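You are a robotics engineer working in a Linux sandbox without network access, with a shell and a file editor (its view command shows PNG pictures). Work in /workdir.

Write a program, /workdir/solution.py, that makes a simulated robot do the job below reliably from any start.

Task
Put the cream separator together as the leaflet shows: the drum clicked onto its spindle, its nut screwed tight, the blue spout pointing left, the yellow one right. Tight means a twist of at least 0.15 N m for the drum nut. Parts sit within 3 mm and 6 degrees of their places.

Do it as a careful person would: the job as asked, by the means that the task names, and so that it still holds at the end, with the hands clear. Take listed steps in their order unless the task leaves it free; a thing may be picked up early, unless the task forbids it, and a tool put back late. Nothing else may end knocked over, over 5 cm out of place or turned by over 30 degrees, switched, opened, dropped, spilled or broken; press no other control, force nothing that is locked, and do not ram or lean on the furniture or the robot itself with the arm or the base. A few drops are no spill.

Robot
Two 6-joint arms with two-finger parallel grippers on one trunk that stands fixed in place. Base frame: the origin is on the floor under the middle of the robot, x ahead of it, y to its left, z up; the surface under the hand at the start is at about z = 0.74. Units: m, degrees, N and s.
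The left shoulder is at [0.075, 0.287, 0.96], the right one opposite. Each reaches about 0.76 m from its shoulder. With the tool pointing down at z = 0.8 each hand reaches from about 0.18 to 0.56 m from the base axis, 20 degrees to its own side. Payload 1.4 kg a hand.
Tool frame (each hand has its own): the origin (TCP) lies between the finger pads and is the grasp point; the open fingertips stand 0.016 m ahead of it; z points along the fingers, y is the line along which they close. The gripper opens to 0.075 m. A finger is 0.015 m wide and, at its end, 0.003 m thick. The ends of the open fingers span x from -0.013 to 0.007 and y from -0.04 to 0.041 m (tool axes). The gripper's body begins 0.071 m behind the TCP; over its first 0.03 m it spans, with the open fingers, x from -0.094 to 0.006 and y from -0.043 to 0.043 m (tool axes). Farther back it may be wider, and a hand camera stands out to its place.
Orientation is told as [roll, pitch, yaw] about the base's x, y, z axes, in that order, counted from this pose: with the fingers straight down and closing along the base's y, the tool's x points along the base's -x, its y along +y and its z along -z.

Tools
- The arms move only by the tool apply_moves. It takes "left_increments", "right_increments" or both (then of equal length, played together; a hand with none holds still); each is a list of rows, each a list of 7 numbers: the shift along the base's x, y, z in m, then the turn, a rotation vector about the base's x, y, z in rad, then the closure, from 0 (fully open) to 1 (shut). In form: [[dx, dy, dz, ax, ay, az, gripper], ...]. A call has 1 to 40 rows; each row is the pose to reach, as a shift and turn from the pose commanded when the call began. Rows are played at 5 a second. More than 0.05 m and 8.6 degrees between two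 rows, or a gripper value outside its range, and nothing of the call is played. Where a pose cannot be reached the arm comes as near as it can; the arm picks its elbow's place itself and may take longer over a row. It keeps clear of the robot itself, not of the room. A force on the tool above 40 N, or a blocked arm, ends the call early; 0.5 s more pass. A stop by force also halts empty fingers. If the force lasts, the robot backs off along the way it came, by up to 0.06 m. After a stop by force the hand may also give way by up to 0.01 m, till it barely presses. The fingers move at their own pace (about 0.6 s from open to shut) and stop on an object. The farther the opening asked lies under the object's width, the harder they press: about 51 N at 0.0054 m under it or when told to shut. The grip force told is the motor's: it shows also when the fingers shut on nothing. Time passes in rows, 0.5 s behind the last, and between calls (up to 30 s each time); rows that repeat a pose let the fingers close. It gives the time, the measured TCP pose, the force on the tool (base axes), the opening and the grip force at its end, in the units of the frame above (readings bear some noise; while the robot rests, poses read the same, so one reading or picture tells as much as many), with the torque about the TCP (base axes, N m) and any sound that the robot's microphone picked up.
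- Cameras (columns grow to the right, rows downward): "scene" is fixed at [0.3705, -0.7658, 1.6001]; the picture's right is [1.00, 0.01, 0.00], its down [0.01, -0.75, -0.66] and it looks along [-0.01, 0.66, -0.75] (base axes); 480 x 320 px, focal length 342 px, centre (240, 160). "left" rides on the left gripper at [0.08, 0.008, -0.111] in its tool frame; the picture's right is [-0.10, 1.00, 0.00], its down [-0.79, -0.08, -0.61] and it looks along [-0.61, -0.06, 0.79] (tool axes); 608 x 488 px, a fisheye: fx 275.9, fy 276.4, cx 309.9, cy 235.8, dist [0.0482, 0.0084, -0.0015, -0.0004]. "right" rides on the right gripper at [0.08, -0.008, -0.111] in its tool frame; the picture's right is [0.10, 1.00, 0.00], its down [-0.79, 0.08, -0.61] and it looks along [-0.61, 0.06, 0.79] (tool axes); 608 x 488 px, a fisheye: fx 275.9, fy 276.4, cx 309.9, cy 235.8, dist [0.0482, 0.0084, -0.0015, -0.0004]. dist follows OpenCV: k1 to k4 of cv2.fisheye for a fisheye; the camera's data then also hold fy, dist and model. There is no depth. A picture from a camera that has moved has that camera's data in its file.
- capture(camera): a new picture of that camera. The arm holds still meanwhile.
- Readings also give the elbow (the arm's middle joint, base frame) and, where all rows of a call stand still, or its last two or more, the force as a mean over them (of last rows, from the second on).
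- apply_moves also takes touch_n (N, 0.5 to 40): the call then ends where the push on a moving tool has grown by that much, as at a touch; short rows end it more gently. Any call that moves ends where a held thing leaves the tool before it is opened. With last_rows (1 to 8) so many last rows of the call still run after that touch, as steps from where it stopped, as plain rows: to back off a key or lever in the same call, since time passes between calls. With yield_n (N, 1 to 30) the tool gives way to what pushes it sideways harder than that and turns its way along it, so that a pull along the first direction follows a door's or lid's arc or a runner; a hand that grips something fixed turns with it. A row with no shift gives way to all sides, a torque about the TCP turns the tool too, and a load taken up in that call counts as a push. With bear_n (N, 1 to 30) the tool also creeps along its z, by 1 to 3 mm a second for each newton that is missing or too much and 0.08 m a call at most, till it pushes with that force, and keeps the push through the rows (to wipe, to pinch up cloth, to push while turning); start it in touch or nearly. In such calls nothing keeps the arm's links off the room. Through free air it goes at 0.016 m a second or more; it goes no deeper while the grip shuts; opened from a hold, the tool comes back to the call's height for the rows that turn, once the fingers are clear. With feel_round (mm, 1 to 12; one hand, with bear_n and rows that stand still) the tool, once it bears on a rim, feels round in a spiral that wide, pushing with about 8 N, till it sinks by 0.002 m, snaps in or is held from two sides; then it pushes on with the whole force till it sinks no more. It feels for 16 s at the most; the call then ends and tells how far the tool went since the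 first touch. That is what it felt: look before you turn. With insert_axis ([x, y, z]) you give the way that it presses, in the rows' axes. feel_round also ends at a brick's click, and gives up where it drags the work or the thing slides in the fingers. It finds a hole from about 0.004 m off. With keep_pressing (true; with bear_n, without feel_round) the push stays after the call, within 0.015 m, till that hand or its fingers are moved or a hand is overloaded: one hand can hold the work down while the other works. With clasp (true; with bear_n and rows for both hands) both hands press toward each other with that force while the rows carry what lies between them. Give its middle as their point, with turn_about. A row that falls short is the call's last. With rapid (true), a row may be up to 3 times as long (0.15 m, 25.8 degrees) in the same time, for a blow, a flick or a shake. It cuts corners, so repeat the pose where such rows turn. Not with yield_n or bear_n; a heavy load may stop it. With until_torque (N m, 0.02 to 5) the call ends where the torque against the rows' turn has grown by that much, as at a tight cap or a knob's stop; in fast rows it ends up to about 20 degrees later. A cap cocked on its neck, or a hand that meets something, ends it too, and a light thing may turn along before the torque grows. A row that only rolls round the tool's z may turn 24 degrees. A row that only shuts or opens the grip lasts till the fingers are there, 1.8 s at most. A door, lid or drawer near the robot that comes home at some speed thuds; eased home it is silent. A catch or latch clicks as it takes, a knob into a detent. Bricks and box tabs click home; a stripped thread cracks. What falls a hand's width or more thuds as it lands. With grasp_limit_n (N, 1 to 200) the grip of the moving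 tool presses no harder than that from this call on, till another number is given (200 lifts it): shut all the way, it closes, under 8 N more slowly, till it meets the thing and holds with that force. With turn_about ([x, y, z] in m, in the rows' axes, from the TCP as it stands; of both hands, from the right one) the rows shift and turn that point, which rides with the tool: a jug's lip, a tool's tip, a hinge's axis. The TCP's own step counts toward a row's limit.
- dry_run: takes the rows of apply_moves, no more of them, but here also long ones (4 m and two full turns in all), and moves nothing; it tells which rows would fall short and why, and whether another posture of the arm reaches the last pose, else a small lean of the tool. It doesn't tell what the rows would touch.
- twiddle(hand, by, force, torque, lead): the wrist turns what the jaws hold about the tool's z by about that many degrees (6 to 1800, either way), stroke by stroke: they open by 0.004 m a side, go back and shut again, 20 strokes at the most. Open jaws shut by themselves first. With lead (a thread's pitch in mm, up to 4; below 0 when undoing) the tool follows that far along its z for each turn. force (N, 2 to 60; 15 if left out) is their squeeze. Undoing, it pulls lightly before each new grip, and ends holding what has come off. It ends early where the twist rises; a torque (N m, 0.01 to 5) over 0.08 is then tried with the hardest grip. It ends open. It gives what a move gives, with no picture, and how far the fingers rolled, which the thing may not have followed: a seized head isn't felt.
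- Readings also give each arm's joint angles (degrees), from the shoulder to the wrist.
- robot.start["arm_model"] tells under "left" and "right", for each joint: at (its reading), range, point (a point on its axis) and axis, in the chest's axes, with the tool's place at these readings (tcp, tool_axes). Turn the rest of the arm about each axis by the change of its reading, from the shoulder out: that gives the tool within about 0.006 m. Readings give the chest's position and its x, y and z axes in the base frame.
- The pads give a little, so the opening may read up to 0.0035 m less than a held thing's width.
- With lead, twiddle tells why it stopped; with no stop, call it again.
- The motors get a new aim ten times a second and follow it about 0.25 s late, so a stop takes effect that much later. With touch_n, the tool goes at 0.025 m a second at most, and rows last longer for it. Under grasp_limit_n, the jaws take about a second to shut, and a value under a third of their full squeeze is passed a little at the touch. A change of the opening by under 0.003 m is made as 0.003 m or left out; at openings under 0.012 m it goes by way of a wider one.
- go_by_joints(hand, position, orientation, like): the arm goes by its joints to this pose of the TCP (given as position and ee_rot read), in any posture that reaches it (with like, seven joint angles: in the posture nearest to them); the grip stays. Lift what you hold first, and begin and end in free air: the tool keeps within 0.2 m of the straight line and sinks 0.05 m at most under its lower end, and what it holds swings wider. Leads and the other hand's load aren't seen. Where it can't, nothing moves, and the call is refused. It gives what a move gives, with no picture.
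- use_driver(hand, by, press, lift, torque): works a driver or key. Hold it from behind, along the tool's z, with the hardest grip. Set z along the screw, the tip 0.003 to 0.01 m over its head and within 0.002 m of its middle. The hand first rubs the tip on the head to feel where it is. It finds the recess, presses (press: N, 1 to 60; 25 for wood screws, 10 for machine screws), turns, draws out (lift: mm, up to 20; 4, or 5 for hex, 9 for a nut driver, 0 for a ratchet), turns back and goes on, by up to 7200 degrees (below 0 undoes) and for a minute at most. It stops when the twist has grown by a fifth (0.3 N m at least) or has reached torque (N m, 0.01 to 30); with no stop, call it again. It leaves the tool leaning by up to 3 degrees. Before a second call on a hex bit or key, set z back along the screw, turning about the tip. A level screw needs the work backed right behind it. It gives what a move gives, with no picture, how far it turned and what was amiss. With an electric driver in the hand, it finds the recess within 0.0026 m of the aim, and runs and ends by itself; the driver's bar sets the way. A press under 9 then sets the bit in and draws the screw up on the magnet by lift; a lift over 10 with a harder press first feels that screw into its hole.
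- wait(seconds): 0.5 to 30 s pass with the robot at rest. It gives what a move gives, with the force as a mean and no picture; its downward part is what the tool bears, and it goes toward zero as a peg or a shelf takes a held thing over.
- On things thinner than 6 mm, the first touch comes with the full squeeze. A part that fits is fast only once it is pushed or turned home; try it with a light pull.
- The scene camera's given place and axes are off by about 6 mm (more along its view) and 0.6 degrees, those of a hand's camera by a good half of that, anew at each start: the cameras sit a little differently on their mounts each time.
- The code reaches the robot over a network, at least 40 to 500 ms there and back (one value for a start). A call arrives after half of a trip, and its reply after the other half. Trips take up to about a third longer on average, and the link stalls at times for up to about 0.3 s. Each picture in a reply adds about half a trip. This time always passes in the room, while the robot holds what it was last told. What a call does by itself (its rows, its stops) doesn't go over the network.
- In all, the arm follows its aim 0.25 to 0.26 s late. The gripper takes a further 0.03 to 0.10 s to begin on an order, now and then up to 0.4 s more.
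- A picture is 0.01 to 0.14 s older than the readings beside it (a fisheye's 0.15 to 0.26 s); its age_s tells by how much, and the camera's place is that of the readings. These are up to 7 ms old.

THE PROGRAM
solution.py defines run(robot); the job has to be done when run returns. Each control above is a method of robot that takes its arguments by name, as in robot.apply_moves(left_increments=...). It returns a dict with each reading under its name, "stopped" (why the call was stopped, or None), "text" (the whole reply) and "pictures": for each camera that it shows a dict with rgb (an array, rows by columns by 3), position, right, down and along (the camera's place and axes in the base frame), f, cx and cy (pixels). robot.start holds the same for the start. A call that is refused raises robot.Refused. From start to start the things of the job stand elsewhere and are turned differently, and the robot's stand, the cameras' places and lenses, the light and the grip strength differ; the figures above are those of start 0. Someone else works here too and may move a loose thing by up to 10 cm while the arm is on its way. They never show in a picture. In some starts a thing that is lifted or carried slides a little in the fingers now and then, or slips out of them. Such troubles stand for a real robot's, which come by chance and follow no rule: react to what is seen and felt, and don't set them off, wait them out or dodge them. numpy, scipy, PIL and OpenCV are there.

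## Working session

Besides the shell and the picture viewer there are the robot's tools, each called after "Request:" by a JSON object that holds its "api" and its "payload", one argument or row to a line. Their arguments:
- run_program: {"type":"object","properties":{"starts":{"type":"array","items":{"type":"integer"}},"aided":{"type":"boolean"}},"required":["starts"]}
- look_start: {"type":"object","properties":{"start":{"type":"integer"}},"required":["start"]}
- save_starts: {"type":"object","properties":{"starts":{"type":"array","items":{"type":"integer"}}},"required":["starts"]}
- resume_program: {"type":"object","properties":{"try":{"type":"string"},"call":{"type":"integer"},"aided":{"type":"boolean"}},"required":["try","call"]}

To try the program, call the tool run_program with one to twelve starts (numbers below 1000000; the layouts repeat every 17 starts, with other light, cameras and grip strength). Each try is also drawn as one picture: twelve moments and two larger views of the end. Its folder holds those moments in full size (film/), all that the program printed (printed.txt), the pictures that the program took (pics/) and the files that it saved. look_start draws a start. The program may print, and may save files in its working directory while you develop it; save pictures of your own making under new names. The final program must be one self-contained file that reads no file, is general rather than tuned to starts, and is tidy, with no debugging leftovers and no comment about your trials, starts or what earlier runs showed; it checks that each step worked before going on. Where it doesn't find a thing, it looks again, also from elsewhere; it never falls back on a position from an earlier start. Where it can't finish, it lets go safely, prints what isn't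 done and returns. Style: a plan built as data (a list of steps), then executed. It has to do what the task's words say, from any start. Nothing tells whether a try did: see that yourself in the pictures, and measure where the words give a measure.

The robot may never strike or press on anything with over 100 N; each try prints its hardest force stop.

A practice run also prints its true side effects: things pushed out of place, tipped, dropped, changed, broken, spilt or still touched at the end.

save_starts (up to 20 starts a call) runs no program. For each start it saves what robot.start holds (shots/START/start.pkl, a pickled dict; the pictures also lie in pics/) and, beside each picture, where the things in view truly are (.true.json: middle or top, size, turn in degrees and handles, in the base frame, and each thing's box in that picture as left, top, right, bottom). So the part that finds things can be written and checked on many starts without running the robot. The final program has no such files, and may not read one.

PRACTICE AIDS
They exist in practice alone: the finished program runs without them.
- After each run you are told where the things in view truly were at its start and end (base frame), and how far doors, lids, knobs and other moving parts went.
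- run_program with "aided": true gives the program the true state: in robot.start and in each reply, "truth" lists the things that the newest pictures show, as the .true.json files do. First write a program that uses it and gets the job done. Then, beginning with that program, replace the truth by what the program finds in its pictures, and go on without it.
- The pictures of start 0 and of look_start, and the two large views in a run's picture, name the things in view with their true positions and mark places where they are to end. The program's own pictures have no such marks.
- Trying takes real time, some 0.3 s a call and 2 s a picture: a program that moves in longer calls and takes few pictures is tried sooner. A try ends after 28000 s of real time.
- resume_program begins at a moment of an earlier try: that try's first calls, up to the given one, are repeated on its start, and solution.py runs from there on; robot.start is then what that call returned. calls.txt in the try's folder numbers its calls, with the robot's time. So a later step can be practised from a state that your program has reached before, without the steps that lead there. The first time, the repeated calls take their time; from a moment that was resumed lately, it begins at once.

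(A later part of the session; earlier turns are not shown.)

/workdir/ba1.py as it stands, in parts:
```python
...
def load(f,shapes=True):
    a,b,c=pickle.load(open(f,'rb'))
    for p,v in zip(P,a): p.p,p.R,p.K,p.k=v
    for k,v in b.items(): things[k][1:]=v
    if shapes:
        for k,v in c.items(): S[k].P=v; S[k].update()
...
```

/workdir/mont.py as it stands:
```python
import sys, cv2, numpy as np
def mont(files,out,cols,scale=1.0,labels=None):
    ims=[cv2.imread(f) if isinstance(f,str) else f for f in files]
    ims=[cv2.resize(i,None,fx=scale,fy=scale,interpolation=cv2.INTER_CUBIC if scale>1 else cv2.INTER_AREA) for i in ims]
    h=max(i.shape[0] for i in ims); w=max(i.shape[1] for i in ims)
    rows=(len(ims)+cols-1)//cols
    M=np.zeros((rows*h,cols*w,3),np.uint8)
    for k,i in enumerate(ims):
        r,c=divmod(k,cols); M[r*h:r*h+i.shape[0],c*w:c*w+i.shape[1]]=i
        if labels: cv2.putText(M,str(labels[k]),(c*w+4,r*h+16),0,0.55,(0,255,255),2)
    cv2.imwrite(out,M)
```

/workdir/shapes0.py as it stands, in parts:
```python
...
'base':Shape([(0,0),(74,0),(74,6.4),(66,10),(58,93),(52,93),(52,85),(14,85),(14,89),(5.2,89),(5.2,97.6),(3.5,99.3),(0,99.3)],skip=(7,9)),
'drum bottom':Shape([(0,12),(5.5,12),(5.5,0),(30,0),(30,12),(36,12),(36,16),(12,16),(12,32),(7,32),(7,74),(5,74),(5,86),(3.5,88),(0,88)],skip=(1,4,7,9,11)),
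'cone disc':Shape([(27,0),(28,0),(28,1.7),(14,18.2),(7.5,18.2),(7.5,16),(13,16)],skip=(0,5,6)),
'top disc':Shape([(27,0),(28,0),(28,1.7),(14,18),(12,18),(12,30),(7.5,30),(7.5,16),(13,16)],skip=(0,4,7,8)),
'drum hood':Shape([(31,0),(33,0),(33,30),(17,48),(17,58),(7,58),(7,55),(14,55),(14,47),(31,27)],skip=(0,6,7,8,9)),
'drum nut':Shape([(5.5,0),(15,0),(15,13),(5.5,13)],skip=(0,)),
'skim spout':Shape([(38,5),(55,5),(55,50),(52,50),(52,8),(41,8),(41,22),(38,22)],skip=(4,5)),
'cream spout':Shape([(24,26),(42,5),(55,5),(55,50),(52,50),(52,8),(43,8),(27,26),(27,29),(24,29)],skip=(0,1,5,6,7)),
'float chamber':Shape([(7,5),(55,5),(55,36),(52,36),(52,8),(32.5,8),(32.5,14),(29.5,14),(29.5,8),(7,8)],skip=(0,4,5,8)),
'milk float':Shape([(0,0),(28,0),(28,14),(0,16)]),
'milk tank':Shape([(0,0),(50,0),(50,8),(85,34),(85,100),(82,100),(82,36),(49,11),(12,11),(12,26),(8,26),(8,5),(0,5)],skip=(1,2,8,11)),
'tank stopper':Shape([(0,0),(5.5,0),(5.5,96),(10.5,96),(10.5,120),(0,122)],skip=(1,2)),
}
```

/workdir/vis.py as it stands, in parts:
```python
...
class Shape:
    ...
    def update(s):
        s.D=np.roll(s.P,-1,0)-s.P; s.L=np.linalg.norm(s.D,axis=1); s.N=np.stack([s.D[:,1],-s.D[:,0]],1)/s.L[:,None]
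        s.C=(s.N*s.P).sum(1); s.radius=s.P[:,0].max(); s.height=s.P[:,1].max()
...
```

View /workdir/v/a.png

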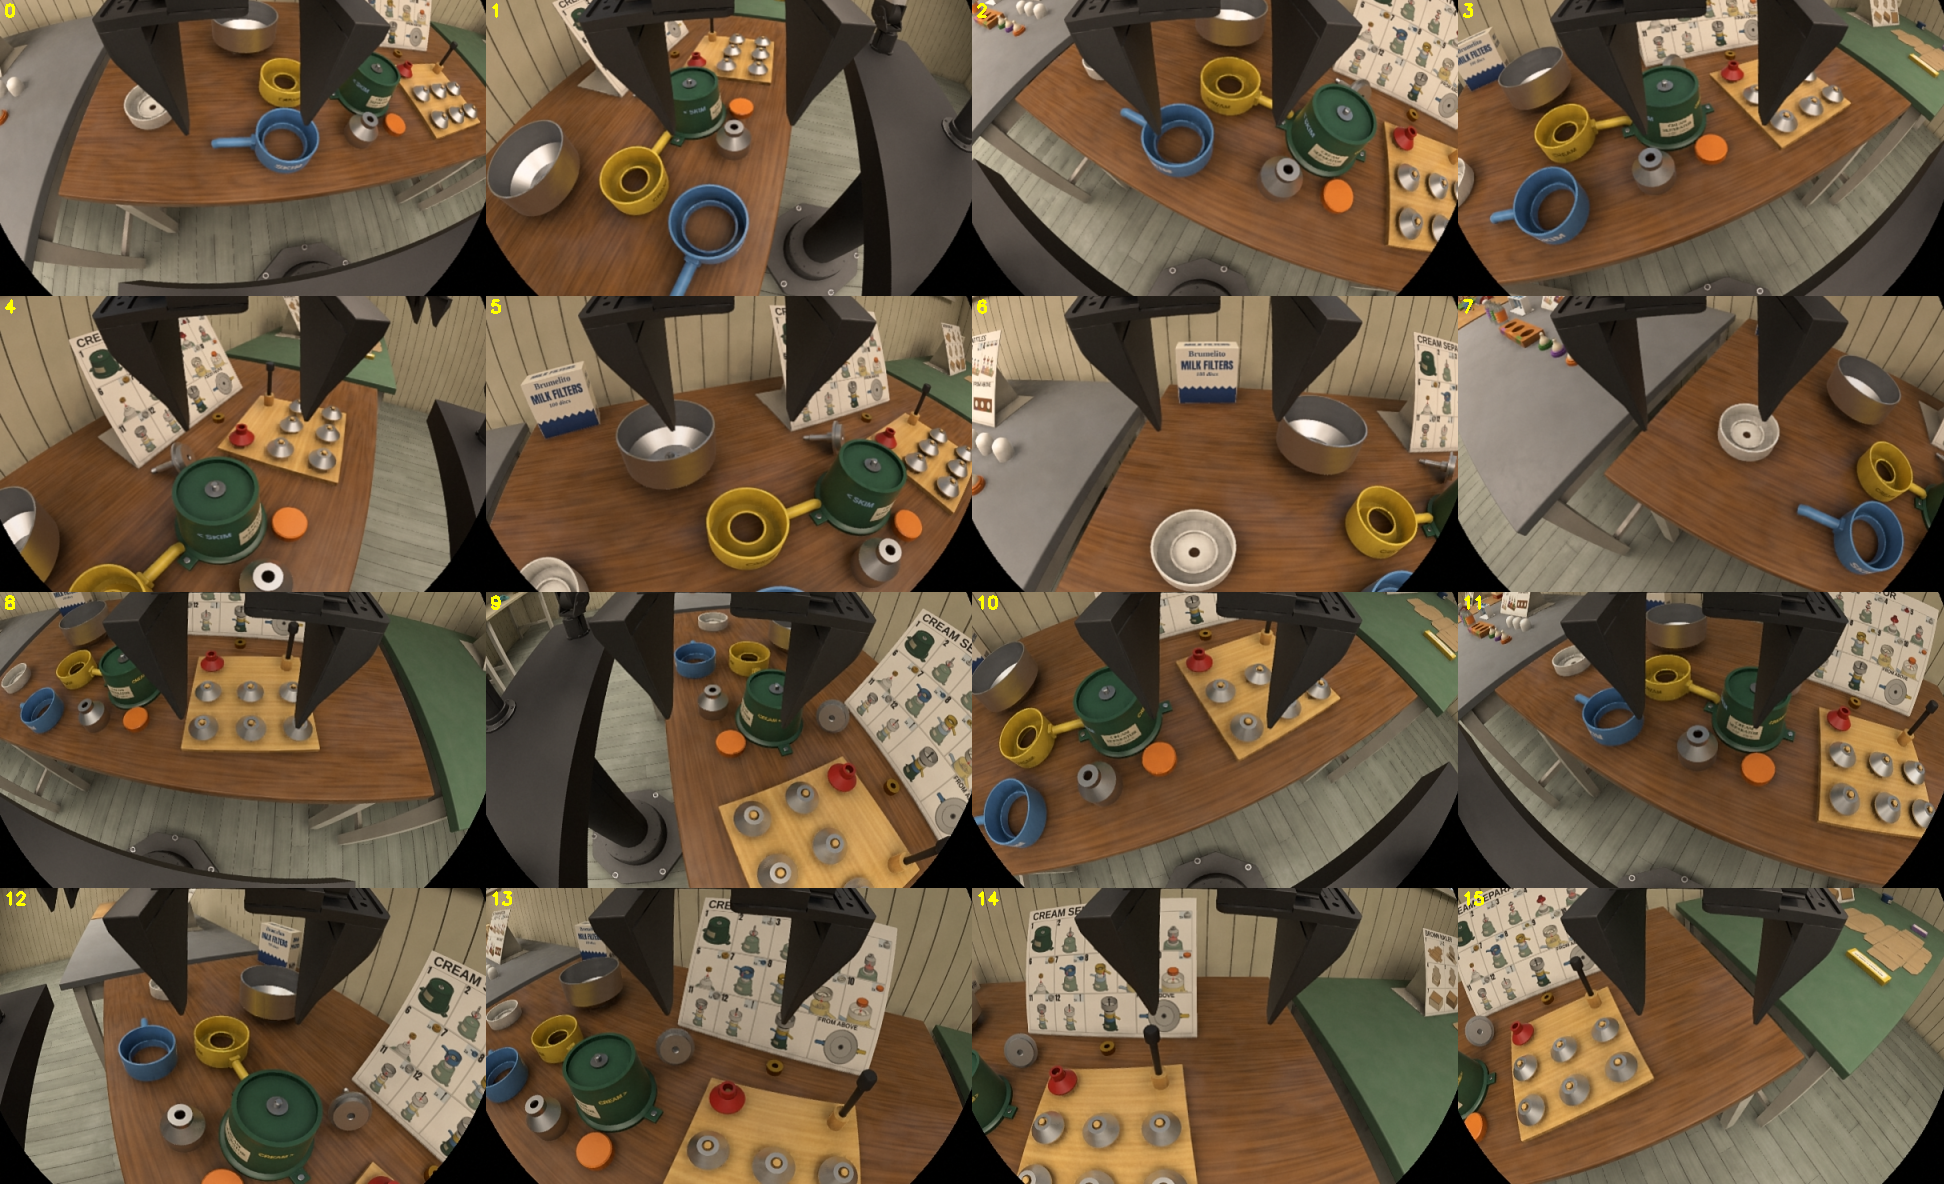

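```bash
mkdir -p /workdir/src && cd /workdir/src && cat > a_geometry.py <<'EOF'
"""Assembles the cream separator.

The two hand cameras fit the outlines of the parts. One Kalman filter holds the places of the
parts together with the errors of the arms, so every picture also improves the arms' aim. The job
is a list of steps; each is planned against a collision model, carried out, and then checked.
"""
from dataclasses import dataclass
from functools import lru_cache

import cv2
import numpy as np
from scipy.spatial.transform import Rotation

MM = 0.001
DEG = np.pi / 180
X, Y, Z = np.eye(3)
TABLE = 0.74
SIDE = {"left": 1, "right": -1}
OTHER = {"left": "right", "right": "left"}
RANDOM = np.random.default_rng(0)


class Trouble(Exception):
    """A step could not be done as planned."""


# ---------------------------------------------------------------- frames


def norm(v):
    return np.sqrt(np.sum(np.square(v), axis=-1))


def unit(v):
    return v / np.maximum(norm(v), 1e-12)[..., None]


def turn(vector):
    return cv2.Rodrigues(np.array(vector, float))[0]


def turn_vector(rotation):
    return Rotation.from_matrix(rotation).as_rotvec()


def turn_onto(a, b):
    """The least rotation that takes direction a to direction b."""
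    axis = np.cross(a, b)
    if norm(axis) < 1e-9:
        return np.eye(3) if a @ b > 0 else turn(np.pi * unit(np.cross(a, X + Y / 3)))
    return turn(unit(axis) * np.arctan2(norm(axis), a @ b))


def angle_between(a, b):
    return np.arctan2(norm(np.cross(a, b)), a @ b)


def wrap(angle):
    return (angle + np.pi) % (2 * np.pi) - np.pi


def frame(position=(0, 0, 0), rotation=np.eye(3)):
    pose = np.eye(4)
    pose[:3, :3], pose[:3, 3] = rotation, position
    return pose


def inverse(pose):
    return frame(-pose[:3, 3] @ pose[:3, :3], pose[:3, :3].T)


def carry(pose, points):
    return points @ pose[:3, :3].T + pose[:3, 3]


def shifted(pose, shift):
    return frame(pose[:3, 3] + shift, pose[:3, :3])


def nudged(pose, twist, centre):
    """The pose shifted by twist[:3] and turned about centre by twist[3:]."""
    rotation = turn(twist[3:])
    return frame(centre + twist[:3] + rotation @ (pose[:3, 3] - centre), rotation @ pose[:3, :3])


def difference(to, start):
    return np.r_[to[:3, 3] - start[:3, 3], turn_vector(to[:3, :3] @ start[:3, :3].T)]


def blend(start, to, share):
    return nudged(start, share * difference(to, start), start[:3, 3])


def twists(centre, axes=np.eye(3)):
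    """Shifts along the axes and turns about them through centre, as twists at the origin."""
    return np.block([[axes, np.cross(centre, axes.T).T], [np.zeros((3, 3)), axes]])


def heading(vector):
    return np.arctan2(vector[1], vector[0])


# ---------------------------------------------------------------- the arms' geometry

DOWN = np.diag([-1.0, 1.0, -1.0])
JOINT_LOW = np.array([-140, -60, 32, -88, 2, -118]) * DEG
JOINT_HIGH = np.array([110, 118, 170, 88, 178, 118]) * DEG
WRIST_TO_TOOL = np.array([0.044, 0, 0.1663])
OPEN = 0.075


def shoulder(hand):
    return np.array([0.06, 0.3 * SIDE[hand], 0.96])


def pointing(yaw, pitch, roll=0.0):
    """The tool turned to yaw, its fingers leaning forward from straight down by pitch."""
    return turn(yaw * Z) @ turn(-pitch * Y) @ turn(roll * X) @ DOWN


def about(axis, angles):
    """Rotations about a coordinate axis, one for each angle."""
    i, j = (axis + 1) % 3, (axis + 2) % 3
    rotation = np.zeros(np.shape(angles) + (3, 3))
    rotation[..., axis, axis] = 1
    rotation[..., i, i] = rotation[..., j, j] = np.cos(angles)
    rotation[..., j, i] = np.sin(angles)
    rotation[..., i, j] = -np.sin(angles)
    return rotation


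def linkage(hand, joints):
    """Tool poses, points on the joint axes and the axes, for any array of postures."""
    s = SIDE[hand]
    links = [((0, 0, 0), 2, -s, 0), ((0.02, 0, 0), 1, 1, 0), ((0, 0, 0.264), 1, 1, 0),
             ((-0.06, 0, 0.245), 1, 1, 0), ((0, 0, 0.074), 0, -s, np.pi / 2), ((0, 0, 0), 2, -s, 0)]
    point, rotation, points, axes = shoulder(hand), about(2, 0 * joints[..., 0]), [], []
    for i, (offset, axis, sense, zero) in enumerate(links):
        point = point + rotation @ offset
        points.append(point)
        axes.append(sense * rotation[..., axis])
        rotation = rotation @ about(axis, sense * (joints[..., i] - zero))
    tool = np.zeros(joints.shape[:-1] + (4, 4))
    tool[..., :3, :3], tool[..., :3, 3], tool[..., 3, 3] = rotation, point + rotation @ WRIST_TO_TOOL, 1
    return tool, np.stack(points, -2), np.stack(axes, -2)


def tool_at(hand, joints):
    return linkage(hand, joints)[0]


def joints_for(hand, tool):
    """The elbow-up posture for any array of tool poses; beyond reach the elbow is straight."""
    s, rotation = SIDE[hand], tool[..., :3, :3]
    wrist = tool[..., :3, 3] - rotation @ WRIST_TO_TOOL - shoulder(hand)
    yaw = np.arctan2(wrist[..., 1], wrist[..., 0])
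    local = about(2, -yaw) @ rotation
    pitch = np.arctan2(local[..., 0, 2], local[..., 2, 2]) % (2 * np.pi)
    lean = -np.arcsin(np.clip(local[..., 1, 2], -1, 1))
    local = about(0, -lean) @ about(1, -pitch) @ local
    roll = np.arctan2(local[..., 1, 0], local[..., 0, 0])
    out = norm(wrist[..., :2]) - 0.02 - 0.074 * np.sin(pitch)
    up = wrist[..., 2] - 0.074 * np.cos(pitch)
    upper, lower = 0.264, np.hypot(0.245, 0.06)
    bend = np.arccos(np.clip((out**2 + up**2 - upper**2 - lower**2) / (2 * upper * lower), -1, 1))
    lift = np.arctan2(out, up) - np.arctan2(lower * np.sin(bend), upper + lower * np.cos(bend))
    elbow = bend + np.arctan2(0.06, 0.245)
    return np.stack([-s * yaw, lift, elbow, pitch - lift - elbow, np.pi / 2 - s * lean, -s * roll], -1)


def joint_room(joints):
    return np.minimum(joints - JOINT_LOW, JOINT_HIGH - joints).min(-1)


def weight_torques(tool, points, axes):
    """The torque that the arm's own weight puts on each joint."""
    middles = [(points[1] + points[2]) / 2, (points[2] + points[3]) / 2, points[3], points[4],
               points[4] + 0.07 * tool[:3, 2]]
    masses = np.triu(np.tile([0, 1.2, 0.9, 0.4, 0.4, 0.6], (6, 1)))[:, 1:]
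    levers = np.einsum("jm,jmk->jk", masses, np.array(middles)[None] - points[:, None])
    return np.sum(axes * np.cross(levers, -9.81 * Z), axis=1)
EOF
cat > b_shapes.py <<'EOF'


# ---------------------------------------------------------------- shapes


class Turned:
    """A body of revolution: a closed profile of (radius, height) in mm, counter-clockwise.

    Corners listed as dull make no dependable line in a picture.
    """

    def __init__(self, profile, dull=(), place=np.eye(4)):
        self.corners = np.array(profile, float) * MM
        self.dull, self.place = dull, place
        self.sides = np.roll(self.corners, -1, 0) - self.corners
        self.lengths = norm(self.sides)
        self.normals = unit(self.sides[:, ::-1] * [1, -1])
        self.levels = np.sum(self.normals * self.corners, axis=1)
        self.radius, self.height = self.corners.max(0)
        self.reach = np.hypot(self.radius, self.height / 2)

    def hides(self, points, eye):
        """Which points the body hides from the eye, all in its own frame."""
        far = norm(eye - points)[:, None]
        ray = (eye - points) / far
        a, b = self.normals.T
        e, g = self.levels - b * points[:, 2:], -b * ray[:, 2:]
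        pp, rr, pr = (np.sum(u[:, :2] * v[:, :2], axis=1, keepdims=True)
                      for u, v in ((points, points), (ray, ray), (points, ray)))
        square = a * a * rr - g * g
        square[np.abs(square) < 1e-12] = 1e-12
        under_root = e * e * rr - 2 * e * g * pr + g * g * pp - a * a * (pp * rr - pr * pr)
        root = np.abs(a) * np.sqrt(np.maximum(under_root, 0))
        hidden = np.zeros(len(points), bool)
        for sign in (1, -1):
            t = (e * g - a * a * pr + sign * root) / square
            r = np.sqrt(np.maximum(pp + 2 * t * pr + t * t * rr, 0)) - self.corners[:, 0]
            z = points[:, 2:] + t * ray[:, 2:] - self.corners[:, 1]
            share = (r * self.sides[:, 0] + z * self.sides[:, 1]) / self.lengths**2
            hidden |= ((t > 0.8 * MM) & (t < far) & (share >= 0) & (share <= 1)
                       & (under_root >= 0) & (np.abs(a * r + b * z) < 1e-5)).any(1)
        return hidden

    def edges(self, eye, step):
        """Points and tangents of the rims and silhouettes that the eye sees."""
        points, tangents, toward = [], [], heading(eye)
        for i, (r, z) in enumerate(self.corners):
            if r > 0 and i not in self.dull:
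                count = max(10, int(2 * np.pi * r / step))
                rings = about(2, toward + (np.arange(count) + 0.5) * 2 * np.pi / count)
                points.append(rings @ [r, 0, z])
                tangents.append(rings @ Y)
            outward, upward = self.normals[i]
            if outward > 0.05 and self.lengths[i] > 3 * MM:
                graze = (self.levels[i] - upward * eye[2]) / (outward * max(norm(eye[:2]), 1e-6))
                count = max(1, int(self.lengths[i] / step))
                line = self.corners[i] + (np.arange(count)[:, None] + 0.5) / count * self.sides[i]
                for sign in (1, -1) if abs(graze) < 0.98 else ():
                    plane = np.array([about(2, toward + sign * np.arccos(graze))[:, 0], Z])
                    points.append(line @ plane)
                    tangents.append(np.tile(unit(self.sides[i]) @ plane, (count, 1)))
        points, tangents = np.vstack(points), np.vstack(tangents)
        seen = ~self.hides(points, eye)
        return points[seen], tangents[seen]

    @lru_cache(None)
    def gap_table(self):
        """Signed distance to the profile on a millimetre grid."""
        outline = np.vstack([self.corners / MM + [0, 60]]).astype(np.float32)
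        outline[outline[:, 0] == 0, 0] = -20
        size = (int(self.radius / MM) + 61, int(self.height / MM) + 121)
        return -MM * np.array([[cv2.pointPolygonTest(outline, (float(r), float(z)), True)
                                for z in range(size[1])] for r in range(size[0])], np.float32)

    def gap(self, points):
        table = self.gap_table()
        r = np.minimum(norm(points[..., :2]) / MM + 0.5, len(table) - 1).astype(int)
        z = np.clip(points[..., 2] / MM + 60.5, 0, table.shape[1] - 1).astype(int)
        return table[r, z]

    def skin(self, step):
        """Points that cover the surface."""
        rings = []
        for corner, side, length in zip(self.corners, self.sides, self.lengths):
            for share in np.arange(0, 1, min(1, step / length)):
                r, z = corner + share * side
                count = max(1, int(2 * np.pi * r / step))
                rings.append(about(2, np.arange(count) * 2 * np.pi / count) @ [r, 0, z])
        return np.vstack(rings)


def rod(radius, length, place=np.eye(4), dull=()):
    return Turned([(0, 0), (radius, 0), (radius, length), (0, length)], dull, place)


NOZZLE = rod(8, 78, frame([0.056, 0, 0.018], turn(98 * DEG * Y)), dull=(1,))
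SCREWS = [rod(4.5, 2, frame([0, side * 0.083, 0.005]), dull=(1,)) for side in (1, -1)]
SHAPES = {
    "base": [Turned([(0, 0), (74, 0), (73.8, 6.5), (66, 10), (58, 92.8), (52, 92.8), (52, 85), (14, 85),
                     (14, 89), (5.2, 89), (5.2, 97.6), (3.5, 99.3), (0, 99.3)], dull=(7, 9))] + SCREWS,
    "drum bottom": [Turned([(0, 12), (6.1, 12), (6.1, 0), (28, 0), (28, 11.5), (36, 11.5), (36, 16.3),
                            (11.3, 16.3), (11.3, 32.5), (6.6, 32.5), (6.6, 73.5), (4.7, 73.5), (4.7, 86),
                            (3.5, 88), (0, 88)], dull=(1, 4, 7, 9, 11))],
    "cone disc": [Turned([(27, 0), (28, 0), (28, 1.8), (14, 18.3), (7.4, 18.3), (7.4, 16), (13, 16)],
                         dull=(0, 5, 6))],
    "top disc": [Turned([(27, 0), (28, 0), (28, 1.8), (14, 18.3), (12, 18.3), (12, 30), (7.3, 30), (7.3, 16),
                         (13, 16)], dull=(0, 4, 7, 8))],
    "drum hood": [Turned([(31, 0), (33, 0), (33, 29.7), (17.2, 48), (17.2, 58), (7.1, 58), (7.1, 55), (14, 55),
                          (14, 47), (31, 27)], dull=(0, 6, 7, 8, 9))],
    "drum nut": [Turned([(5.4, 0), (15, 0), (15, 13), (5.4, 13)], dull=(0,))],
    "skim spout": [Turned([(38.3, 5.5), (48, 5.5), (48, 0), (50.5, 0), (50.5, 5.5), (55, 5.5), (55, 50),
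                           (51.8, 50), (51.8, 8), (41.5, 8), (41.5, 22), (38.3, 22)],
                          dull=(1, 2, 3, 4, 8, 9)), NOZZLE],
    "cream spout": [Turned([(23.7, 26), (42, 5.5), (48, 5.5), (48, 0), (50.5, 0), (50.5, 5.5), (55, 5.5), (55, 50),
                            (51.8, 50), (51.8, 8), (43, 8), (27.1, 26), (27.1, 28.8), (23.7, 28.8)],
                           dull=(0, 1, 2, 3, 4, 5, 9, 10, 11)), NOZZLE],
    "float chamber": [Turned([(7, 5.5), (48, 5.5), (48, 0), (50.5, 0), (50.5, 5.5), (55, 5.5), (55, 36), (52, 36),
                              (52, 8), (32.5, 8), (32.5, 15), (29.5, 15), (29.5, 8), (7, 8)],
                             dull=(0, 1, 2, 3, 4, 8, 9, 12))],
    "milk float": [Turned([(0, 0), (28, 0), (28, 14.3), (0, 16)])],
    "milk tank": [Turned([(0, 0), (50, 0), (50, 8), (85, 34.4), (85.2, 99.8), (81.7, 99.8), (81.6, 36.4), (48, 9),
                          (12, 9), (12, 25.7), (7.8, 25.7), (7.8, 5), (0, 5)], dull=(1, 2, 8, 11))],
    "tank stopper": [Turned([(0, 0), (5.5, 0), (5.5, 97), (10.6, 102), (10.6, 120), (0, 122)], dull=(1, 2))],
}

# A finger's outline in the tool frame, y counted from its pad: tip, kink and shoulder of the
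# face that the camera sees, then the two ends of the far edge.
FINGER = np.array([[6.1, 2.8, 14.4], [6.3, 7.4, -12.4], [6.4, 25, -54.6], [-6.4, -0.2, 14.1], [-51.9, 2, -39]]) * MM
FINGER_WEDGES = [
    np.array([[6.3, 0, 15], [6.3, 2.8, 15], [-6.4, 0, 15], [-6.4, 2.8, 15],
              [6.3, 0, -12.4], [6.3, 7.4, -12.4], [-29, 0, -12.4], [-29, 7.4, -12.4]]) * MM,
    np.array([[6.3, 0, -12.4], [6.3, 7.4, -12.4], [-29, 0, -12.4], [-29, 7.4, -12.4],
              [6.4, 3, -55], [6.4, 25, -55], [-66, 3, -55], [-66, 25, -55]]) * MM,
    np.array([[6.4, 3, -55], [6.4, 25, -55], [-94, 3, -55], [-94, 25, -55],
              [6.4, 3, -71], [6.4, 25, -71], [-94, 3, -71], [-94, 25, -71]]) * MM,
]
PALM = np.array([[x, y, z] for z in (-62, -101) for x in (6.4, -94) for y in (-48, 48)]) * MM
MOUNT = {hand: frame([0.0805, 0.008 * s, -0.111], Rotation.from_matrix(
    [[-0.0976 * s, -0.78711, -0.60904], [0.99523, -0.07711 * s, -0.05983 * s], [0, -0.61197, 0.79088]]).as_matrix())
    for hand, s in SIDE.items()}


def both_fingers(points, width):
    return [points * [1, s, 1] + [0, s * width / 2, 0] for s in (-1, 1)]


def finger_edges(width):
    points, tangents = [], []
    for s, finger in zip((-1, 1), both_fingers(FINGER, width)):
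        for a, b, first, last, count in ((0, 1, 0.1, 0.85, 8), (1, 2, 0.12, 0.8, 14), (3, 4, 0.05, 0.7, 14)):
            points.append(finger[a] + np.linspace(first, last, count)[:, None] * (finger[b] - finger[a]))
            tangents.append(np.tile(unit(finger[b] - finger[a]), (count, 1)))
        points.append([finger[0] - s * 2.1 * MM * Y])
        tangents.append([Y])
    return np.vstack(points), np.vstack(tangents)


def solid(corners, counts):
    """Points on the faces of a block given by its eight corners."""
    u, v, w = np.meshgrid(*(np.linspace(0, 1, n) for n in counts), indexing="ij")
    outer = (u % 1 == 0) | (v % 1 == 0) | (w % 1 == 0)
    u, v, w = (np.stack([1 - t[outer], t[outer]], 1) for t in (u, v, w))
    return np.einsum("ni,nj,nk,ijkd->nd", u, v, w, corners.reshape(2, 2, 2, 3))
EOF
cat > c_picture.py <<'EOF'


# ---------------------------------------------------------------- pictures

DIRECTIONS = 8


def smooth(image, sigma):
    return cv2.GaussianBlur(image, (0, 0), sigma)


class Picture:
    """A hand camera's picture, with the readings of both arms at its moment."""

    def __init__(self, data, hand, readings):
        self.hand, self.readings = hand, readings
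        self.rgb = np.asarray(data["rgb"])[:400]
        self.focal = np.array([data["f"], data["fy"]])
        self.centre = np.array([data["cx"], data["cy"]]) - 0.5
        self.bend = np.r_[np.array(data["dist"])[::-1], 1]
        self.tone = smooth(np.sqrt(self.rgb.astype(np.float32) + 8), 0.6)
        self.size = np.array(self.rgb.shape[1::-1])
        self.pose = self.clear = None
        self.maps = {}

    def aim(self, pose, mount):
        """Takes the camera's pose, and masks the lens's rim and the gripper."""
        self.pose = pose
        clear = np.zeros(self.rgb.shape[:2], np.uint8)
        cv2.circle(clear, tuple(self.centre.astype(int).tolist()), 312, 1, -1)
        clear[:4] = clear[:, :4] = clear[:, -4:] = clear[-35:] = 0
        width = self.readings[self.hand].width
        for block in [PALM] + [f for wedge in FINGER_WEDGES for f in both_fingers(wedge, width)]:
            pixels = self.lens(carry(inverse(mount), solid(block, (4, 4, 4))))
            hull = cv2.convexHull(np.rint(pixels).astype(np.int32))
            cv2.fillConvexPoly(clear, hull, 0)
            cv2.polylines(clear, [hull], True, 0, 6)
        self.clear = clear > 0

    def lens(self, points):
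        off_axis = np.maximum(np.hypot(points[..., 0], points[..., 1]), 1e-9)
        angle = np.minimum(np.arctan2(off_axis, points[..., 2]), 1.6)
        scale = angle * np.polyval(self.bend, angle * angle) / off_axis
        return points[..., :2] * scale[..., None] * self.focal + self.centre

    @property
    def eye(self):
        return self.pose[:3, 3]

    def project(self, points):
        return self.lens((points - self.eye) @ self.pose[:3, :3])

    def cells(self, pixels):
        cells = np.clip(pixels + 0.5, 0, self.size - 1).astype(np.int32)
        return cells[..., 1], cells[..., 0]

    def shows(self, points):
        return self.clear[self.cells(self.project(points))]

    def linear(self, points, tangents, centre):
        """Pixels of edge points, the edges' normals, and how the pixels follow a twist about centre."""
        pixels = self.project(points)
        slope = (self.project(points[:, None] + 1e-5 * np.eye(3)) - pixels[:, None]).transpose(0, 2, 1) / 1e-5
        along = unit(np.einsum("nij,nj->ni", slope, tangents))
        follow = np.concatenate([slope, np.cross((points - centre)[:, None], slope)], axis=2)
        return pixels, along[:, ::-1] * [1, -1], follow

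    def edge_map(self, blur):
        """Edge strength from 0 to 1 for each direction of the normal, spread over blur pixels."""
        if blur not in self.maps:
            gx, gy = (cv2.Sobel(self.tone, -1, *d, ksize=3) / 8 for d in ((1, 0), (0, 1)))
            xx, xy, yy = ((a * b).sum(2) for a, b in ((gx, gx), (gx, gy), (gy, gy)))
            size = np.sqrt(xx + yy) + 1e-6
            ridge = np.clip(size / smooth(size, 1.5) - 0.7, 0, 0.5) * 2
            strength = ridge * size**2 / (size**2 + 0.25**2)
            layers = []
            for angle in np.arange(DIRECTIONS) * np.pi / DIRECTIONS:
                c, s = float(np.cos(angle)), float(np.sin(angle))
                layer = strength * ((c * c * xx + 2 * c * s * xy + s * s * yy) / size**2) ** 6
                layers.append(np.minimum(smooth(layer, blur) * max(1, blur), 1) * 255)
            self.maps[blur] = np.array(layers, np.uint8)
        return self.maps[blur]

    def edge_score(self, pixels, normals, blur):
        layer = np.rint(np.arctan2(normals[..., 1], normals[..., 0]) * DIRECTIONS / np.pi).astype(int) % DIRECTIONS
        return self.edge_map(blur)[(layer, *self.cells(pixels))] * np.float32(1 / 255)

    def match(self, pixels, normals, within):
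        """How far along each normal the nearest clear edge lies, and how far to trust it."""
        steps = np.arange(-2 * within - 3, 2 * within + 4) * 0.5
        lines = (pixels[:, None] + steps[:, None] * normals[:, None]).astype(np.float32)
        along = (normals[:, None, ::-1] * [1, -1]).astype(np.float32)
        tone = sum(cv2.remap(self.tone, lines + k * along, None, cv2.INTER_LINEAR) for k in (-1, 0, 1)) / 3
        rise, steps = norm(tone[:, 2:] - tone[:, :-2]), steps[2:-2]
        before, here, after = rise[:, :-2], rise[:, 1:-1], rise[:, 2:]
        merit = ((here >= before) & (here > after) & (np.abs(steps) <= within)) * np.sqrt(np.maximum(here - 0.12, 0))
        merit = merit * np.exp(-0.5 * (steps / (0.6 * within)) ** 2)
        best = np.arange(len(pixels)), merit.argmax(1)
        a, b, c = before[best], here[best], after[best]
        offset = steps[best[1]] + 0.25 * (c - a) / np.maximum(2 * b - a - c, 1e-6)
        found = merit[best] > 0
        return offset * found, found * b * b / (b * b + 0.3**2)


def root(covariance):
    values, vectors = np.linalg.eigh(covariance)
    return vectors * np.sqrt(np.maximum(values, 0))


def search_outline(picture, points, tangents, centre, covariance):
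    """The twist that lays an outline best onto the picture's edges, within its uncertainty."""
    few = slice(None, None, max(1, len(points) // 90))
    pixels, normals, follow = picture.linear(points[few], tangents[few], centre)
    scale = root(covariance)
    follow = follow @ scale
    spreads, axes = np.linalg.eigh(np.einsum("nij,nik->jk", follow, follow) / len(pixels))
    spreads = np.sqrt(np.maximum(spreads, 1e-12))
    if spreads[-1] < 0.9:
        return np.zeros(6)
    tries = 1.3 * RANDOM.normal(size=(int(np.clip(150 * spreads[-1] * spreads[-2] ** 0.5, 400, 6000)), 6))
    tries[0] = 0
    for blur, jitter in [(4, 3), (4, 2), (2, 2), (2, 1.2), (1, 1), (1, 0.6), (1, 0.4)]:
        if blur > 1 and blur > spreads[-1] / 1.5:
            continue
        places = pixels + (tries @ follow.reshape(-1, 6).T).reshape(len(tries), -1, 2)
        merit = picture.edge_score(places, normals, blur).mean(1) - 0.003 * np.sum(tries**2, axis=1)
        best = tries[np.argsort(-merit)[:8 * blur + 4]]
        step = RANDOM.normal(size=(len(best) * 30, 6)) * np.minimum(jitter / spreads, 0.4)
        tries = np.vstack([best, np.repeat(best, 30, 0) + step @ axes.T])
    return scale @ best[0]


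@dataclass
class Sighting:
    """What one picture tells of a thing's pose: information about a twist from the expected one."""

    information: np.ndarray
    pull: np.ndarray
    quality: float
    surprise: float
    count: int


def fit_outline(picture, outline, centre, covariance):
    """Fits an outline, a function of the twist from its expected pose; None if too little shows."""
    points, tangents = outline(np.zeros(6))
    if len(points) < 14:
        return None
    twist = search_outline(picture, points, tangents, centre, covariance)
    for within in (3, 2, 1.5, 1.5):
        points, tangents = outline(twist)
        if len(points) < 14:
            return None
        pixels, normals, follow = picture.linear(points, tangents, centre + twist[:3])
        offset, trust = picture.match(pixels, normals, within)
        slope = np.einsum("ni,nij->nj", normals, follow)
        weight = trust / (1 + (offset / (0.3 * within)) ** 2) / 0.5**2
        information = slope.T @ (slope * weight[:, None])
        pull = slope.T @ (weight * offset) + information @ twist
        twist = covariance @ np.linalg.solve(np.eye(6) + information @ covariance, pull)
    distance = norm(centre - picture.eye)
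    sight = unit(centre - picture.eye)
    wobble = np.diag([(0.0006 * distance) ** 2] * 3 + [(0.25 * DEG) ** 2] * 3)
    wobble[:3, :3] += (0.003 * distance) ** 2 * np.outer(sight, sight)
    soften = np.linalg.inv(np.eye(6) + information @ wobble)
    information, pull = soften @ information, soften @ pull
    weighed = np.linalg.solve(np.eye(6) + information @ covariance, pull)
    quality = np.mean(trust * np.exp(-0.5 * (offset / 0.6) ** 2))
    return Sighting(information, pull, quality, np.sqrt(abs(weighed @ covariance @ weighed)), len(points))
EOF
cat > d_belief.py <<'EOF'


# ---------------------------------------------------------------- what is known


@dataclass
class Reading:
    """An arm's joints as read, how far they trail their command, and the gripper's opening."""

    joints: np.ndarray
    trail: np.ndarray
    width: float


class Thing:
    """A part of the separator. Its pose is in the base frame, or in the tool frame of its holder."""

    def __init__(self, kind, slot):
        self.kind, self.slot = kind, slot
        self.shapes = SHAPES[kind]
        self.body = self.shapes[0]
        self.middle = self.body.height / 2 * Z
        self.pose = self.holder = None
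        self.fitted = False


# An arm's errors: joint offsets, sag under weight, backlash, the place of its foot, the camera's
# mount, and a slack that changes as the arm moves.
OFFSET, SAG, LASH, FOOT, SEAT, SLACK = (slice(6 * i, 6 * i + 6) for i in range(6))
ARM_GUESS = np.r_[np.zeros(6), np.array([0, 0.04, 0, 0.28, 0.28, 0]) * DEG,
                  [-0.35, -0.04, -0.03, -0.05, -0.22, -0.2], np.zeros(18)]
ARM_SPREAD = np.r_[[1.8 * DEG] * 6, np.array([0, 0.04, 0.06, 0.2, 0.2, 0.1]) * DEG, [0.15, 0.05, 0.05, 0.08, 0.12, 0.12],
                   [2.5 * MM] * 3, [0.5 * DEG] * 3, [3 * MM] * 3, [0.3 * DEG] * 3, [0.45 * MM] * 3, [0.1 * DEG] * 3]
LEAST_QUALITY = 0.42


def spread(across, up, tilt, yaw):
    """A pose's standard deviations, from millimetres and degrees."""
    return np.array([across * MM, across * MM, up * MM, tilt * DEG, tilt * DEG, yaw * DEG])


class Belief:
    """One Kalman filter over the errors of both arms and the poses of all things."""

    def __init__(self, kinds):
        self.arm_slot = {hand: 36 * i + np.arange(36) for i, hand in enumerate(SIDE)}
        self.things = [Thing(kind, 72 + 6 * i + np.arange(6)) for i, kind in enumerate(kinds)]
        self.errors = {hand: ARM_GUESS.copy() for hand in SIDE}
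        self.covariance = np.diag(np.r_[ARM_SPREAD, ARM_SPREAD, np.zeros(6 * len(kinds))] ** 2)
        self.readings = {}

    def all(self, kind):
        return [thing for thing in self.things if thing.kind == kind]

    def one(self, kind):
        return self.all(kind)[0]

    def known(self):
        return [thing for thing in self.things if thing.pose is not None]

    def follow(self, readings):
        """Takes new readings; the farther an arm has moved, the less is known of its slack."""
        for hand, reading in readings.items():
            moved = norm(reading.joints - self.readings.get(hand, reading).joints)
            keep = np.exp(-moved / (20 * DEG) - 0.25 * min(1, moved / DEG) - 0.02)
            slot = self.arm_slot[hand][SLACK]
            self.errors[hand][SLACK] *= keep
            self.covariance[slot] *= keep
            self.covariance[:, slot] *= keep
            self.covariance[slot, slot] += (1 - keep**2) * ARM_SPREAD[SLACK] ** 2
        self.readings = readings

    def true_tool(self, hand, joints, trail=np.zeros(6)):
        """Where the tool truly is at these readings, and how that depends on the arm's errors."""
        errors = self.errors[hand]
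        tool, points, axes = linkage(hand, joints)
        torques = weight_torques(tool, points, axes)
        hinges = np.vstack([np.cross(points, axes).T, axes.T])
        slopes = np.hstack([hinges, hinges * torques, hinges * trail, twists(shoulder(hand)),
                            np.zeros((6, 6)), twists(tool[:3, 3])])
        tool = tool_at(hand, joints + errors[OFFSET] + errors[SAG] * torques + errors[LASH] * trail)
        tool = nudged(tool, errors[FOOT], shoulder(hand))
        return nudged(tool, errors[SLACK], tool[:3, 3]), slopes

    def tool(self, hand):
        return self.true_tool(hand, self.readings[hand].joints, self.readings[hand].trail)[0]

    def joints_to(self, hand, tool, trail=np.zeros(6)):
        """The readings at which the tool truly has this pose."""
        wanted = tool
        for _ in range(4):
            wanted = wanted @ inverse(self.true_tool(hand, joints_for(hand, wanted), trail)[0]) @ tool
        return joints_for(hand, wanted)

    def mount(self, hand):
        return nudged(MOUNT[hand], self.errors[hand][SEAT], MOUNT[hand][:3, 3])

    def where(self, thing):
        return self.tool(thing.holder) @ thing.pose if thing.holder else thing.pose

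    def suppose(self, thing, pose, deviations, holder=None):
        """Forgets what was known of a thing and starts from this pose, given in the base frame."""
        parent = self.tool(holder) if holder else np.eye(4)
        thing.pose, thing.holder = inverse(parent) @ pose, holder
        axes = np.kron(np.eye(2), parent[:3, :3])
        self.covariance[thing.slot] = self.covariance[:, thing.slot] = 0
        self.covariance[np.ix_(thing.slot, thing.slot)] = axes.T @ np.diag(deviations**2) @ axes

    def tool_slopes(self, hand):
        slopes = np.zeros((6, len(self.covariance)))
        slopes[:, self.arm_slot[hand]] = self.true_tool(hand, self.readings[hand].joints, self.readings[hand].trail)[1]
        return slopes

    def camera_slopes(self, hand):
        slopes, tool = self.tool_slopes(hand), self.tool(hand)
        slopes[:, self.arm_slot[hand][SEAT]] = twists((tool @ self.mount(hand))[:3, 3], tool[:3, :3])
        return slopes

    def thing_slopes(self, thing):
        slopes = self.tool_slopes(thing.holder) if thing.holder else np.zeros((6, len(self.covariance)))
        axes = self.tool(thing.holder)[:3, :3] if thing.holder else np.eye(3)
        slopes[:, thing.slot] = twists(carry(self.where(thing), thing.middle), axes)
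        return slopes

    def absorb(self, slopes, sighting):
        shared = self.covariance @ slopes.T
        gain = shared @ np.linalg.inv(np.eye(6) + sighting.information @ slopes @ shared)
        change = gain @ sighting.pull
        self.covariance -= gain @ sighting.information @ shared.T
        self.covariance = (self.covariance + self.covariance.T) / 2
        for hand in SIDE:
            self.errors[hand] += change[self.arm_slot[hand]]
        for thing in self.known():
            thing.pose = nudged(thing.pose, change[thing.slot], carry(thing.pose, thing.middle))

    def measure(self, picture, outline, centre, slopes, least):
        """Fits an outline and, if it fits well and where it may be, learns from it."""
        slopes = np.linalg.solve(twists(centre), slopes - self.camera_slopes(picture.hand))
        sighting = fit_outline(picture, outline, centre, slopes @ self.covariance @ slopes.T)
        if sighting is None:
            return None
        if sighting.quality < least or sighting.surprise > 4.5:
            return 0.0
        self.absorb(slopes, sighting)
        picture.pose = self.tool(picture.hand) @ self.mount(picture.hand)
        return sighting.quality

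    def attend(self, picture):
        self.follow(picture.readings)
        picture.aim(self.tool(picture.hand) @ self.mount(picture.hand), self.mount(picture.hand))

    def see_fingers(self, picture):
        tool = self.tool(picture.hand)
        points, tangents = finger_edges(picture.readings[picture.hand].width)

        def outline(twist):
            pose = nudged(tool, twist, tool[:3, 3])
            return carry(pose, points), tangents @ pose[:3, :3].T

        self.measure(picture, outline, tool[:3, 3], self.tool_slopes(picture.hand), 0.6)
        picture.aim(picture.pose, self.mount(picture.hand))

    def bodies(self):
        return [(shape, self.where(thing) @ shape.place) for thing in self.known() for shape in thing.shapes]

    def visible_edges(self, picture, thing, pose):
        """A thing's edges at this pose, without those that anything hides."""
        step = 3.5 * norm(carry(pose, thing.middle) - picture.eye) / picture.focal[0]
        own = [(shape, pose @ shape.place) for shape in thing.shapes]
        rest = [(shape, self.where(other) @ shape.place) for other in self.known() if other is not thing
                for shape in other.shapes]
        all_points, all_tangents = [], []
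        for shape, place in own:
            points, tangents = shape.edges(carry(inverse(place), picture.eye), step)
            points, tangents = carry(place, points), tangents @ place[:3, :3].T
            seen = picture.shows(points)
            rays = unit(points - picture.eye)
            for body, stand in own + rest:
                middle = carry(stand, body.height / 2 * Z) - picture.eye
                near = seen & (middle @ middle - (rays @ middle) ** 2 < body.reach**2)
                if stand is not place and near.any():
                    back = inverse(stand)
                    seen[near] = ~body.hides(carry(back, points[near]), carry(back, picture.eye))
            all_points.append(points[seen])
            all_tangents.append(tangents[seen])
        return np.vstack(all_points), np.vstack(all_tangents)

    def see(self, picture, thing, least=LEAST_QUALITY):
        """The quality of a thing's fit in a picture: 0 if it isn't there, None if it is out of view."""
        pose = self.where(thing)
        centre = carry(pose, thing.middle)
        if angle_between(centre - picture.eye, picture.pose[:3, 2]) > 70 * DEG:
            return None
        last = {}

        def outline(twist):
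            if not last or norm((twist - last["twist"]) * [1, 1, 1, 0.05, 0.05, 0.05]) > 1.2 * MM:
                last.update(twist=twist, edges=self.visible_edges(picture, thing, nudged(pose, twist, centre)))
            change = nudged(pose, twist, centre) @ inverse(nudged(pose, last["twist"], centre))
            return carry(change, last["edges"][0]), last["edges"][1] @ change[:3, :3].T

        return self.measure(picture, outline, centre, self.thing_slopes(thing), least)
EOF
cd .. && cat > dev.py <<'EOF'
import glob,pickle,json,time,sys
import types
src=''.join(open(f).read() for f in sorted(glob.glob('/workdir/src/[a-y]_*.py')))
open('/workdir/lib.py','w').write(src)
from lib import *
import lib
from mont import mont
np.set_printoptions(suppress=True,linewidth=200,precision=2)
def pose_of(r,h): return frame(r[h+'_position'],Rotation.from_euler('xyz',r[h+'_ee_rot'],degrees=True).as_matrix()@DOWN)
def old_pics(f):
    L=pickle.load(open(f,'rb')); out=[]; cmd={}
    for e in L:
        cmd[e['h']]=joints_for(e['h'],frame(*e['cmd']))
        if e['kind']=='cap':
            rd={}
            for h in SIDE:
                q=joints_for(h,pose_of(e['r'],h)); rd[h]=Reading(q,cmd.get(h,q)-q,e['r'][h+'_width'])
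            out.append(Picture(e['pic'],e['h'],rd))
    return out
def truth(s):
    tr={}
    for c in ['scene','left','right']:
        for t in json.load(open(f'/workdir/shots/{s%17}/pics/000_{c}.true.json'))['things']: tr[(t['name'],tuple(t['centre']))]=t
    return [t for t in tr.values() if t['name'] in SHAPES]
def true_pose(t):
    p=np.array([*t['centre'][:2],t['foot_top_z'][0]]); R=turn(t['yaw']*DEG*Z)
    if 'spout' in t['name']: p-=0.039*R[:,0]
    return frame(p,R)
def draw(B,pic,scale=2,things=None,rot=True):
    im=cv2.resize(np.ascontiguousarray(pic.rgb[:370,:,::-1]),None,fx=scale,fy=scale,interpolation=cv2.INTER_CUBIC)
    for t in things or B.known():
        for u,v in pic.project(B.visible_edges(pic,t,B.where(t))[0]): cv2.circle(im,(int(round((u+.5)*scale-.5)),int(round((v+.5)*scale-.5))),0 if scale<3 else 1,(255,0,255),-1)
    return cv2.rotate(im,cv2.ROTATE_180) if rot else im
KINDS=['base','drum bottom']+['cone disc']*6+['top disc','drum hood','drum nut','skim spout','cream spout','float chamber','milk float','milk tank','tank stopper']
EOF
cat > t2.py <<'EOF'
from dev import *
s=int(sys.argv[1]); P=old_pics(f'runs/009_start{s}/log.pkl'); B=Belief(KINDS); T=truth(s); used=set()
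for t in T:
    if t['tilt']<5:
        th=[x for x in B.all(t['name']) if x.pose is None][0]; B.suppose(th,true_pose(t),spread(0.5,0.3,0.2,1 if 'spout' in t['name'] else .01)); th.t=t
order=sorted(B.known(),key=lambda t:-t.body.radius)
t0=time.time()
for p in P:
    B.attend(p); B.see_fingers(p); q=[B.see(p,t) for t in order]
    print(p.hand[0],' '.join('  - ' if x is None else f'{x:.2f}' for x in q),B.errors[p.hand][SLACK]*([1000]*3+[57.3]*3)); p.kept=p.pose.copy()
print([t.kind for t in order],time.time()-t0)
for h in SIDE: e=B.errors[h]; print(e[OFFSET]/DEG,e[SAG]/DEG,e[LASH],e[FOOT]*([1000]*3+[57.3]*3),e[SEAT]*([1000]*3+[57.3]*3))
mont([draw(B,P[i],1.5) for i in (0,5,10,13)],'v/a.png',2)
EOF
python t2.py 8
```

```text
l 0.85 0.78 0.71 0.74 0.80 0.68 0.69 0.63 0.67 0.64 0.65 0.62 0.70 0.81 0.67 [-0.01 -0.   -0.02 -0.   -0.    0.  ]
l 0.79 0.86 0.89   -  0.75 0.63 0.64 0.58 0.64 0.63 0.60 0.61 0.68 0.79   -  [-0.11 -0.1  -0.12  0.04 -0.02  0.02]
l 0.91 0.80 0.76 0.81 0.77 0.78   -    -  0.78 0.76   -  0.70 0.70 0.90   -  [-0.01  0.33 -0.01  0.02 -0.    0.05]
l 0.75 0.84 0.76 0.78 0.80 0.77 0.71 0.69 0.75   -    -  0.60 0.74 0.83   -  [-0.01  0.02 -0.16  0.02 -0.03  0.01]
l 0.81   -  0.73   -  0.82 0.78 0.71 0.62 0.74 0.70 0.73 0.67 0.66 0.84 0.71 [-0.17 -0.18  0.05  0.07 -0.01  0.  ]
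l 0.77   -  0.89 0.86 0.79 0.72 0.62 0.65 0.67 0.64 0.64 0.65 0.70 0.81 0.68 [-0.13  0.3   0.09 -0.06  0.03  0.02]
l 0.76 0.93 0.88 0.88   -    -    -    -    -    -    -    -    -    -    -  [-0.13  0.22  0.18 -0.01  0.03  0.03]
l 0.78 0.82 0.77 0.74   -    -    -    -    -    -    -    -    -    -    -  [-0.08  0.08  0.21 -0.03 -0.01  0.03]
r 0.66 0.75 0.66 0.68 0.80 0.73 0.71 0.77 0.75 0.76 0.74 0.71 0.75 0.82 0.72 [-0.02 -0.01 -0.02  0.   -0.    0.  ]
r 0.73 0.61 0.52   -  0.74 0.87 0.86   -  0.80 0.77 0.82 0.76 0.78 0.90 0.58 [ 0.08 -0.12  0.12 -0.04  0.03  0.1 ]
r 0.75 0.91 0.79   -  0.79 0.81 0.81 0.77 0.74 0.74   -  0.69 0.68 0.90   -  [ 0.06  0.35 -0.37 -0.05  0.01 -0.01]
r 0.79 0.81 0.66 0.67 0.81 0.75 0.79 0.78 0.74 0.75 0.75 0.72 0.74 0.91 0.78 [ 0.    0.4   0.12 -0.07  0.04  0.03]
r 0.71 0.76 0.73 0.73 0.75   -    -    -    -    -    -    -  0.74   -    -  [-0.11  0.26  0.02  0.   -0.01  0.12]
r 0.64 0.77 0.67 0.67 0.80   -    -    -  0.80 0.78 0.86 0.82 0.72 0.92 0.74 [ 0.11 -0.39 -0.06  0.06 -0.01 -0.04]
r 0.66   -    -    -    -  0.87 0.79 0.68 0.80 0.79 0.79 0.73   -  0.92 0.65 [-0.04 -0.08  0.05  0.04  0.02 -0.05]
r   -    -    -    -    -  0.79 0.77 0.78 0.79 0.74 0.76 0.71   -  0.93 0.79 [ 0.03  0.03  0.06  0.05 -0.03  0.06]
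['milk tank', 'skim spout', 'cream spout', 'float chamber', 'drum hood', 'cone disc', 'cone disc', 'cone disc', 'cone disc', 'cone disc', 'cone disc', 'top disc', 'milk float', 'drum nut', 'tank stopper'] 1.4073896408081055
[-0.44  0.56  0.23 -0.82 -1.44  1.01] [ 0.    0.04  0.01  0.38  0.25 -0.  ] [-0.44 -0.03 -0.04 -0.03 -0.15 -0.12] [-2.39  2.29  0.36  0.1  -1.    0.03] [-1.89  5.04  5.69  0.04  0.17 -0.29]
[-0.25  0.33  0.19 -0.43 -0.44 -1.49] [ 0.    0.05 -0.    0.3   0.29  0.  ] [-0.44 -0.05 -0.03 -0.06 -0.15 -0.11] [-1.38  1.18  0.16 -0.14 -0.83 -0.02] [ 0.54  0.36  1.4  -0.23  0.02  0.11]
```

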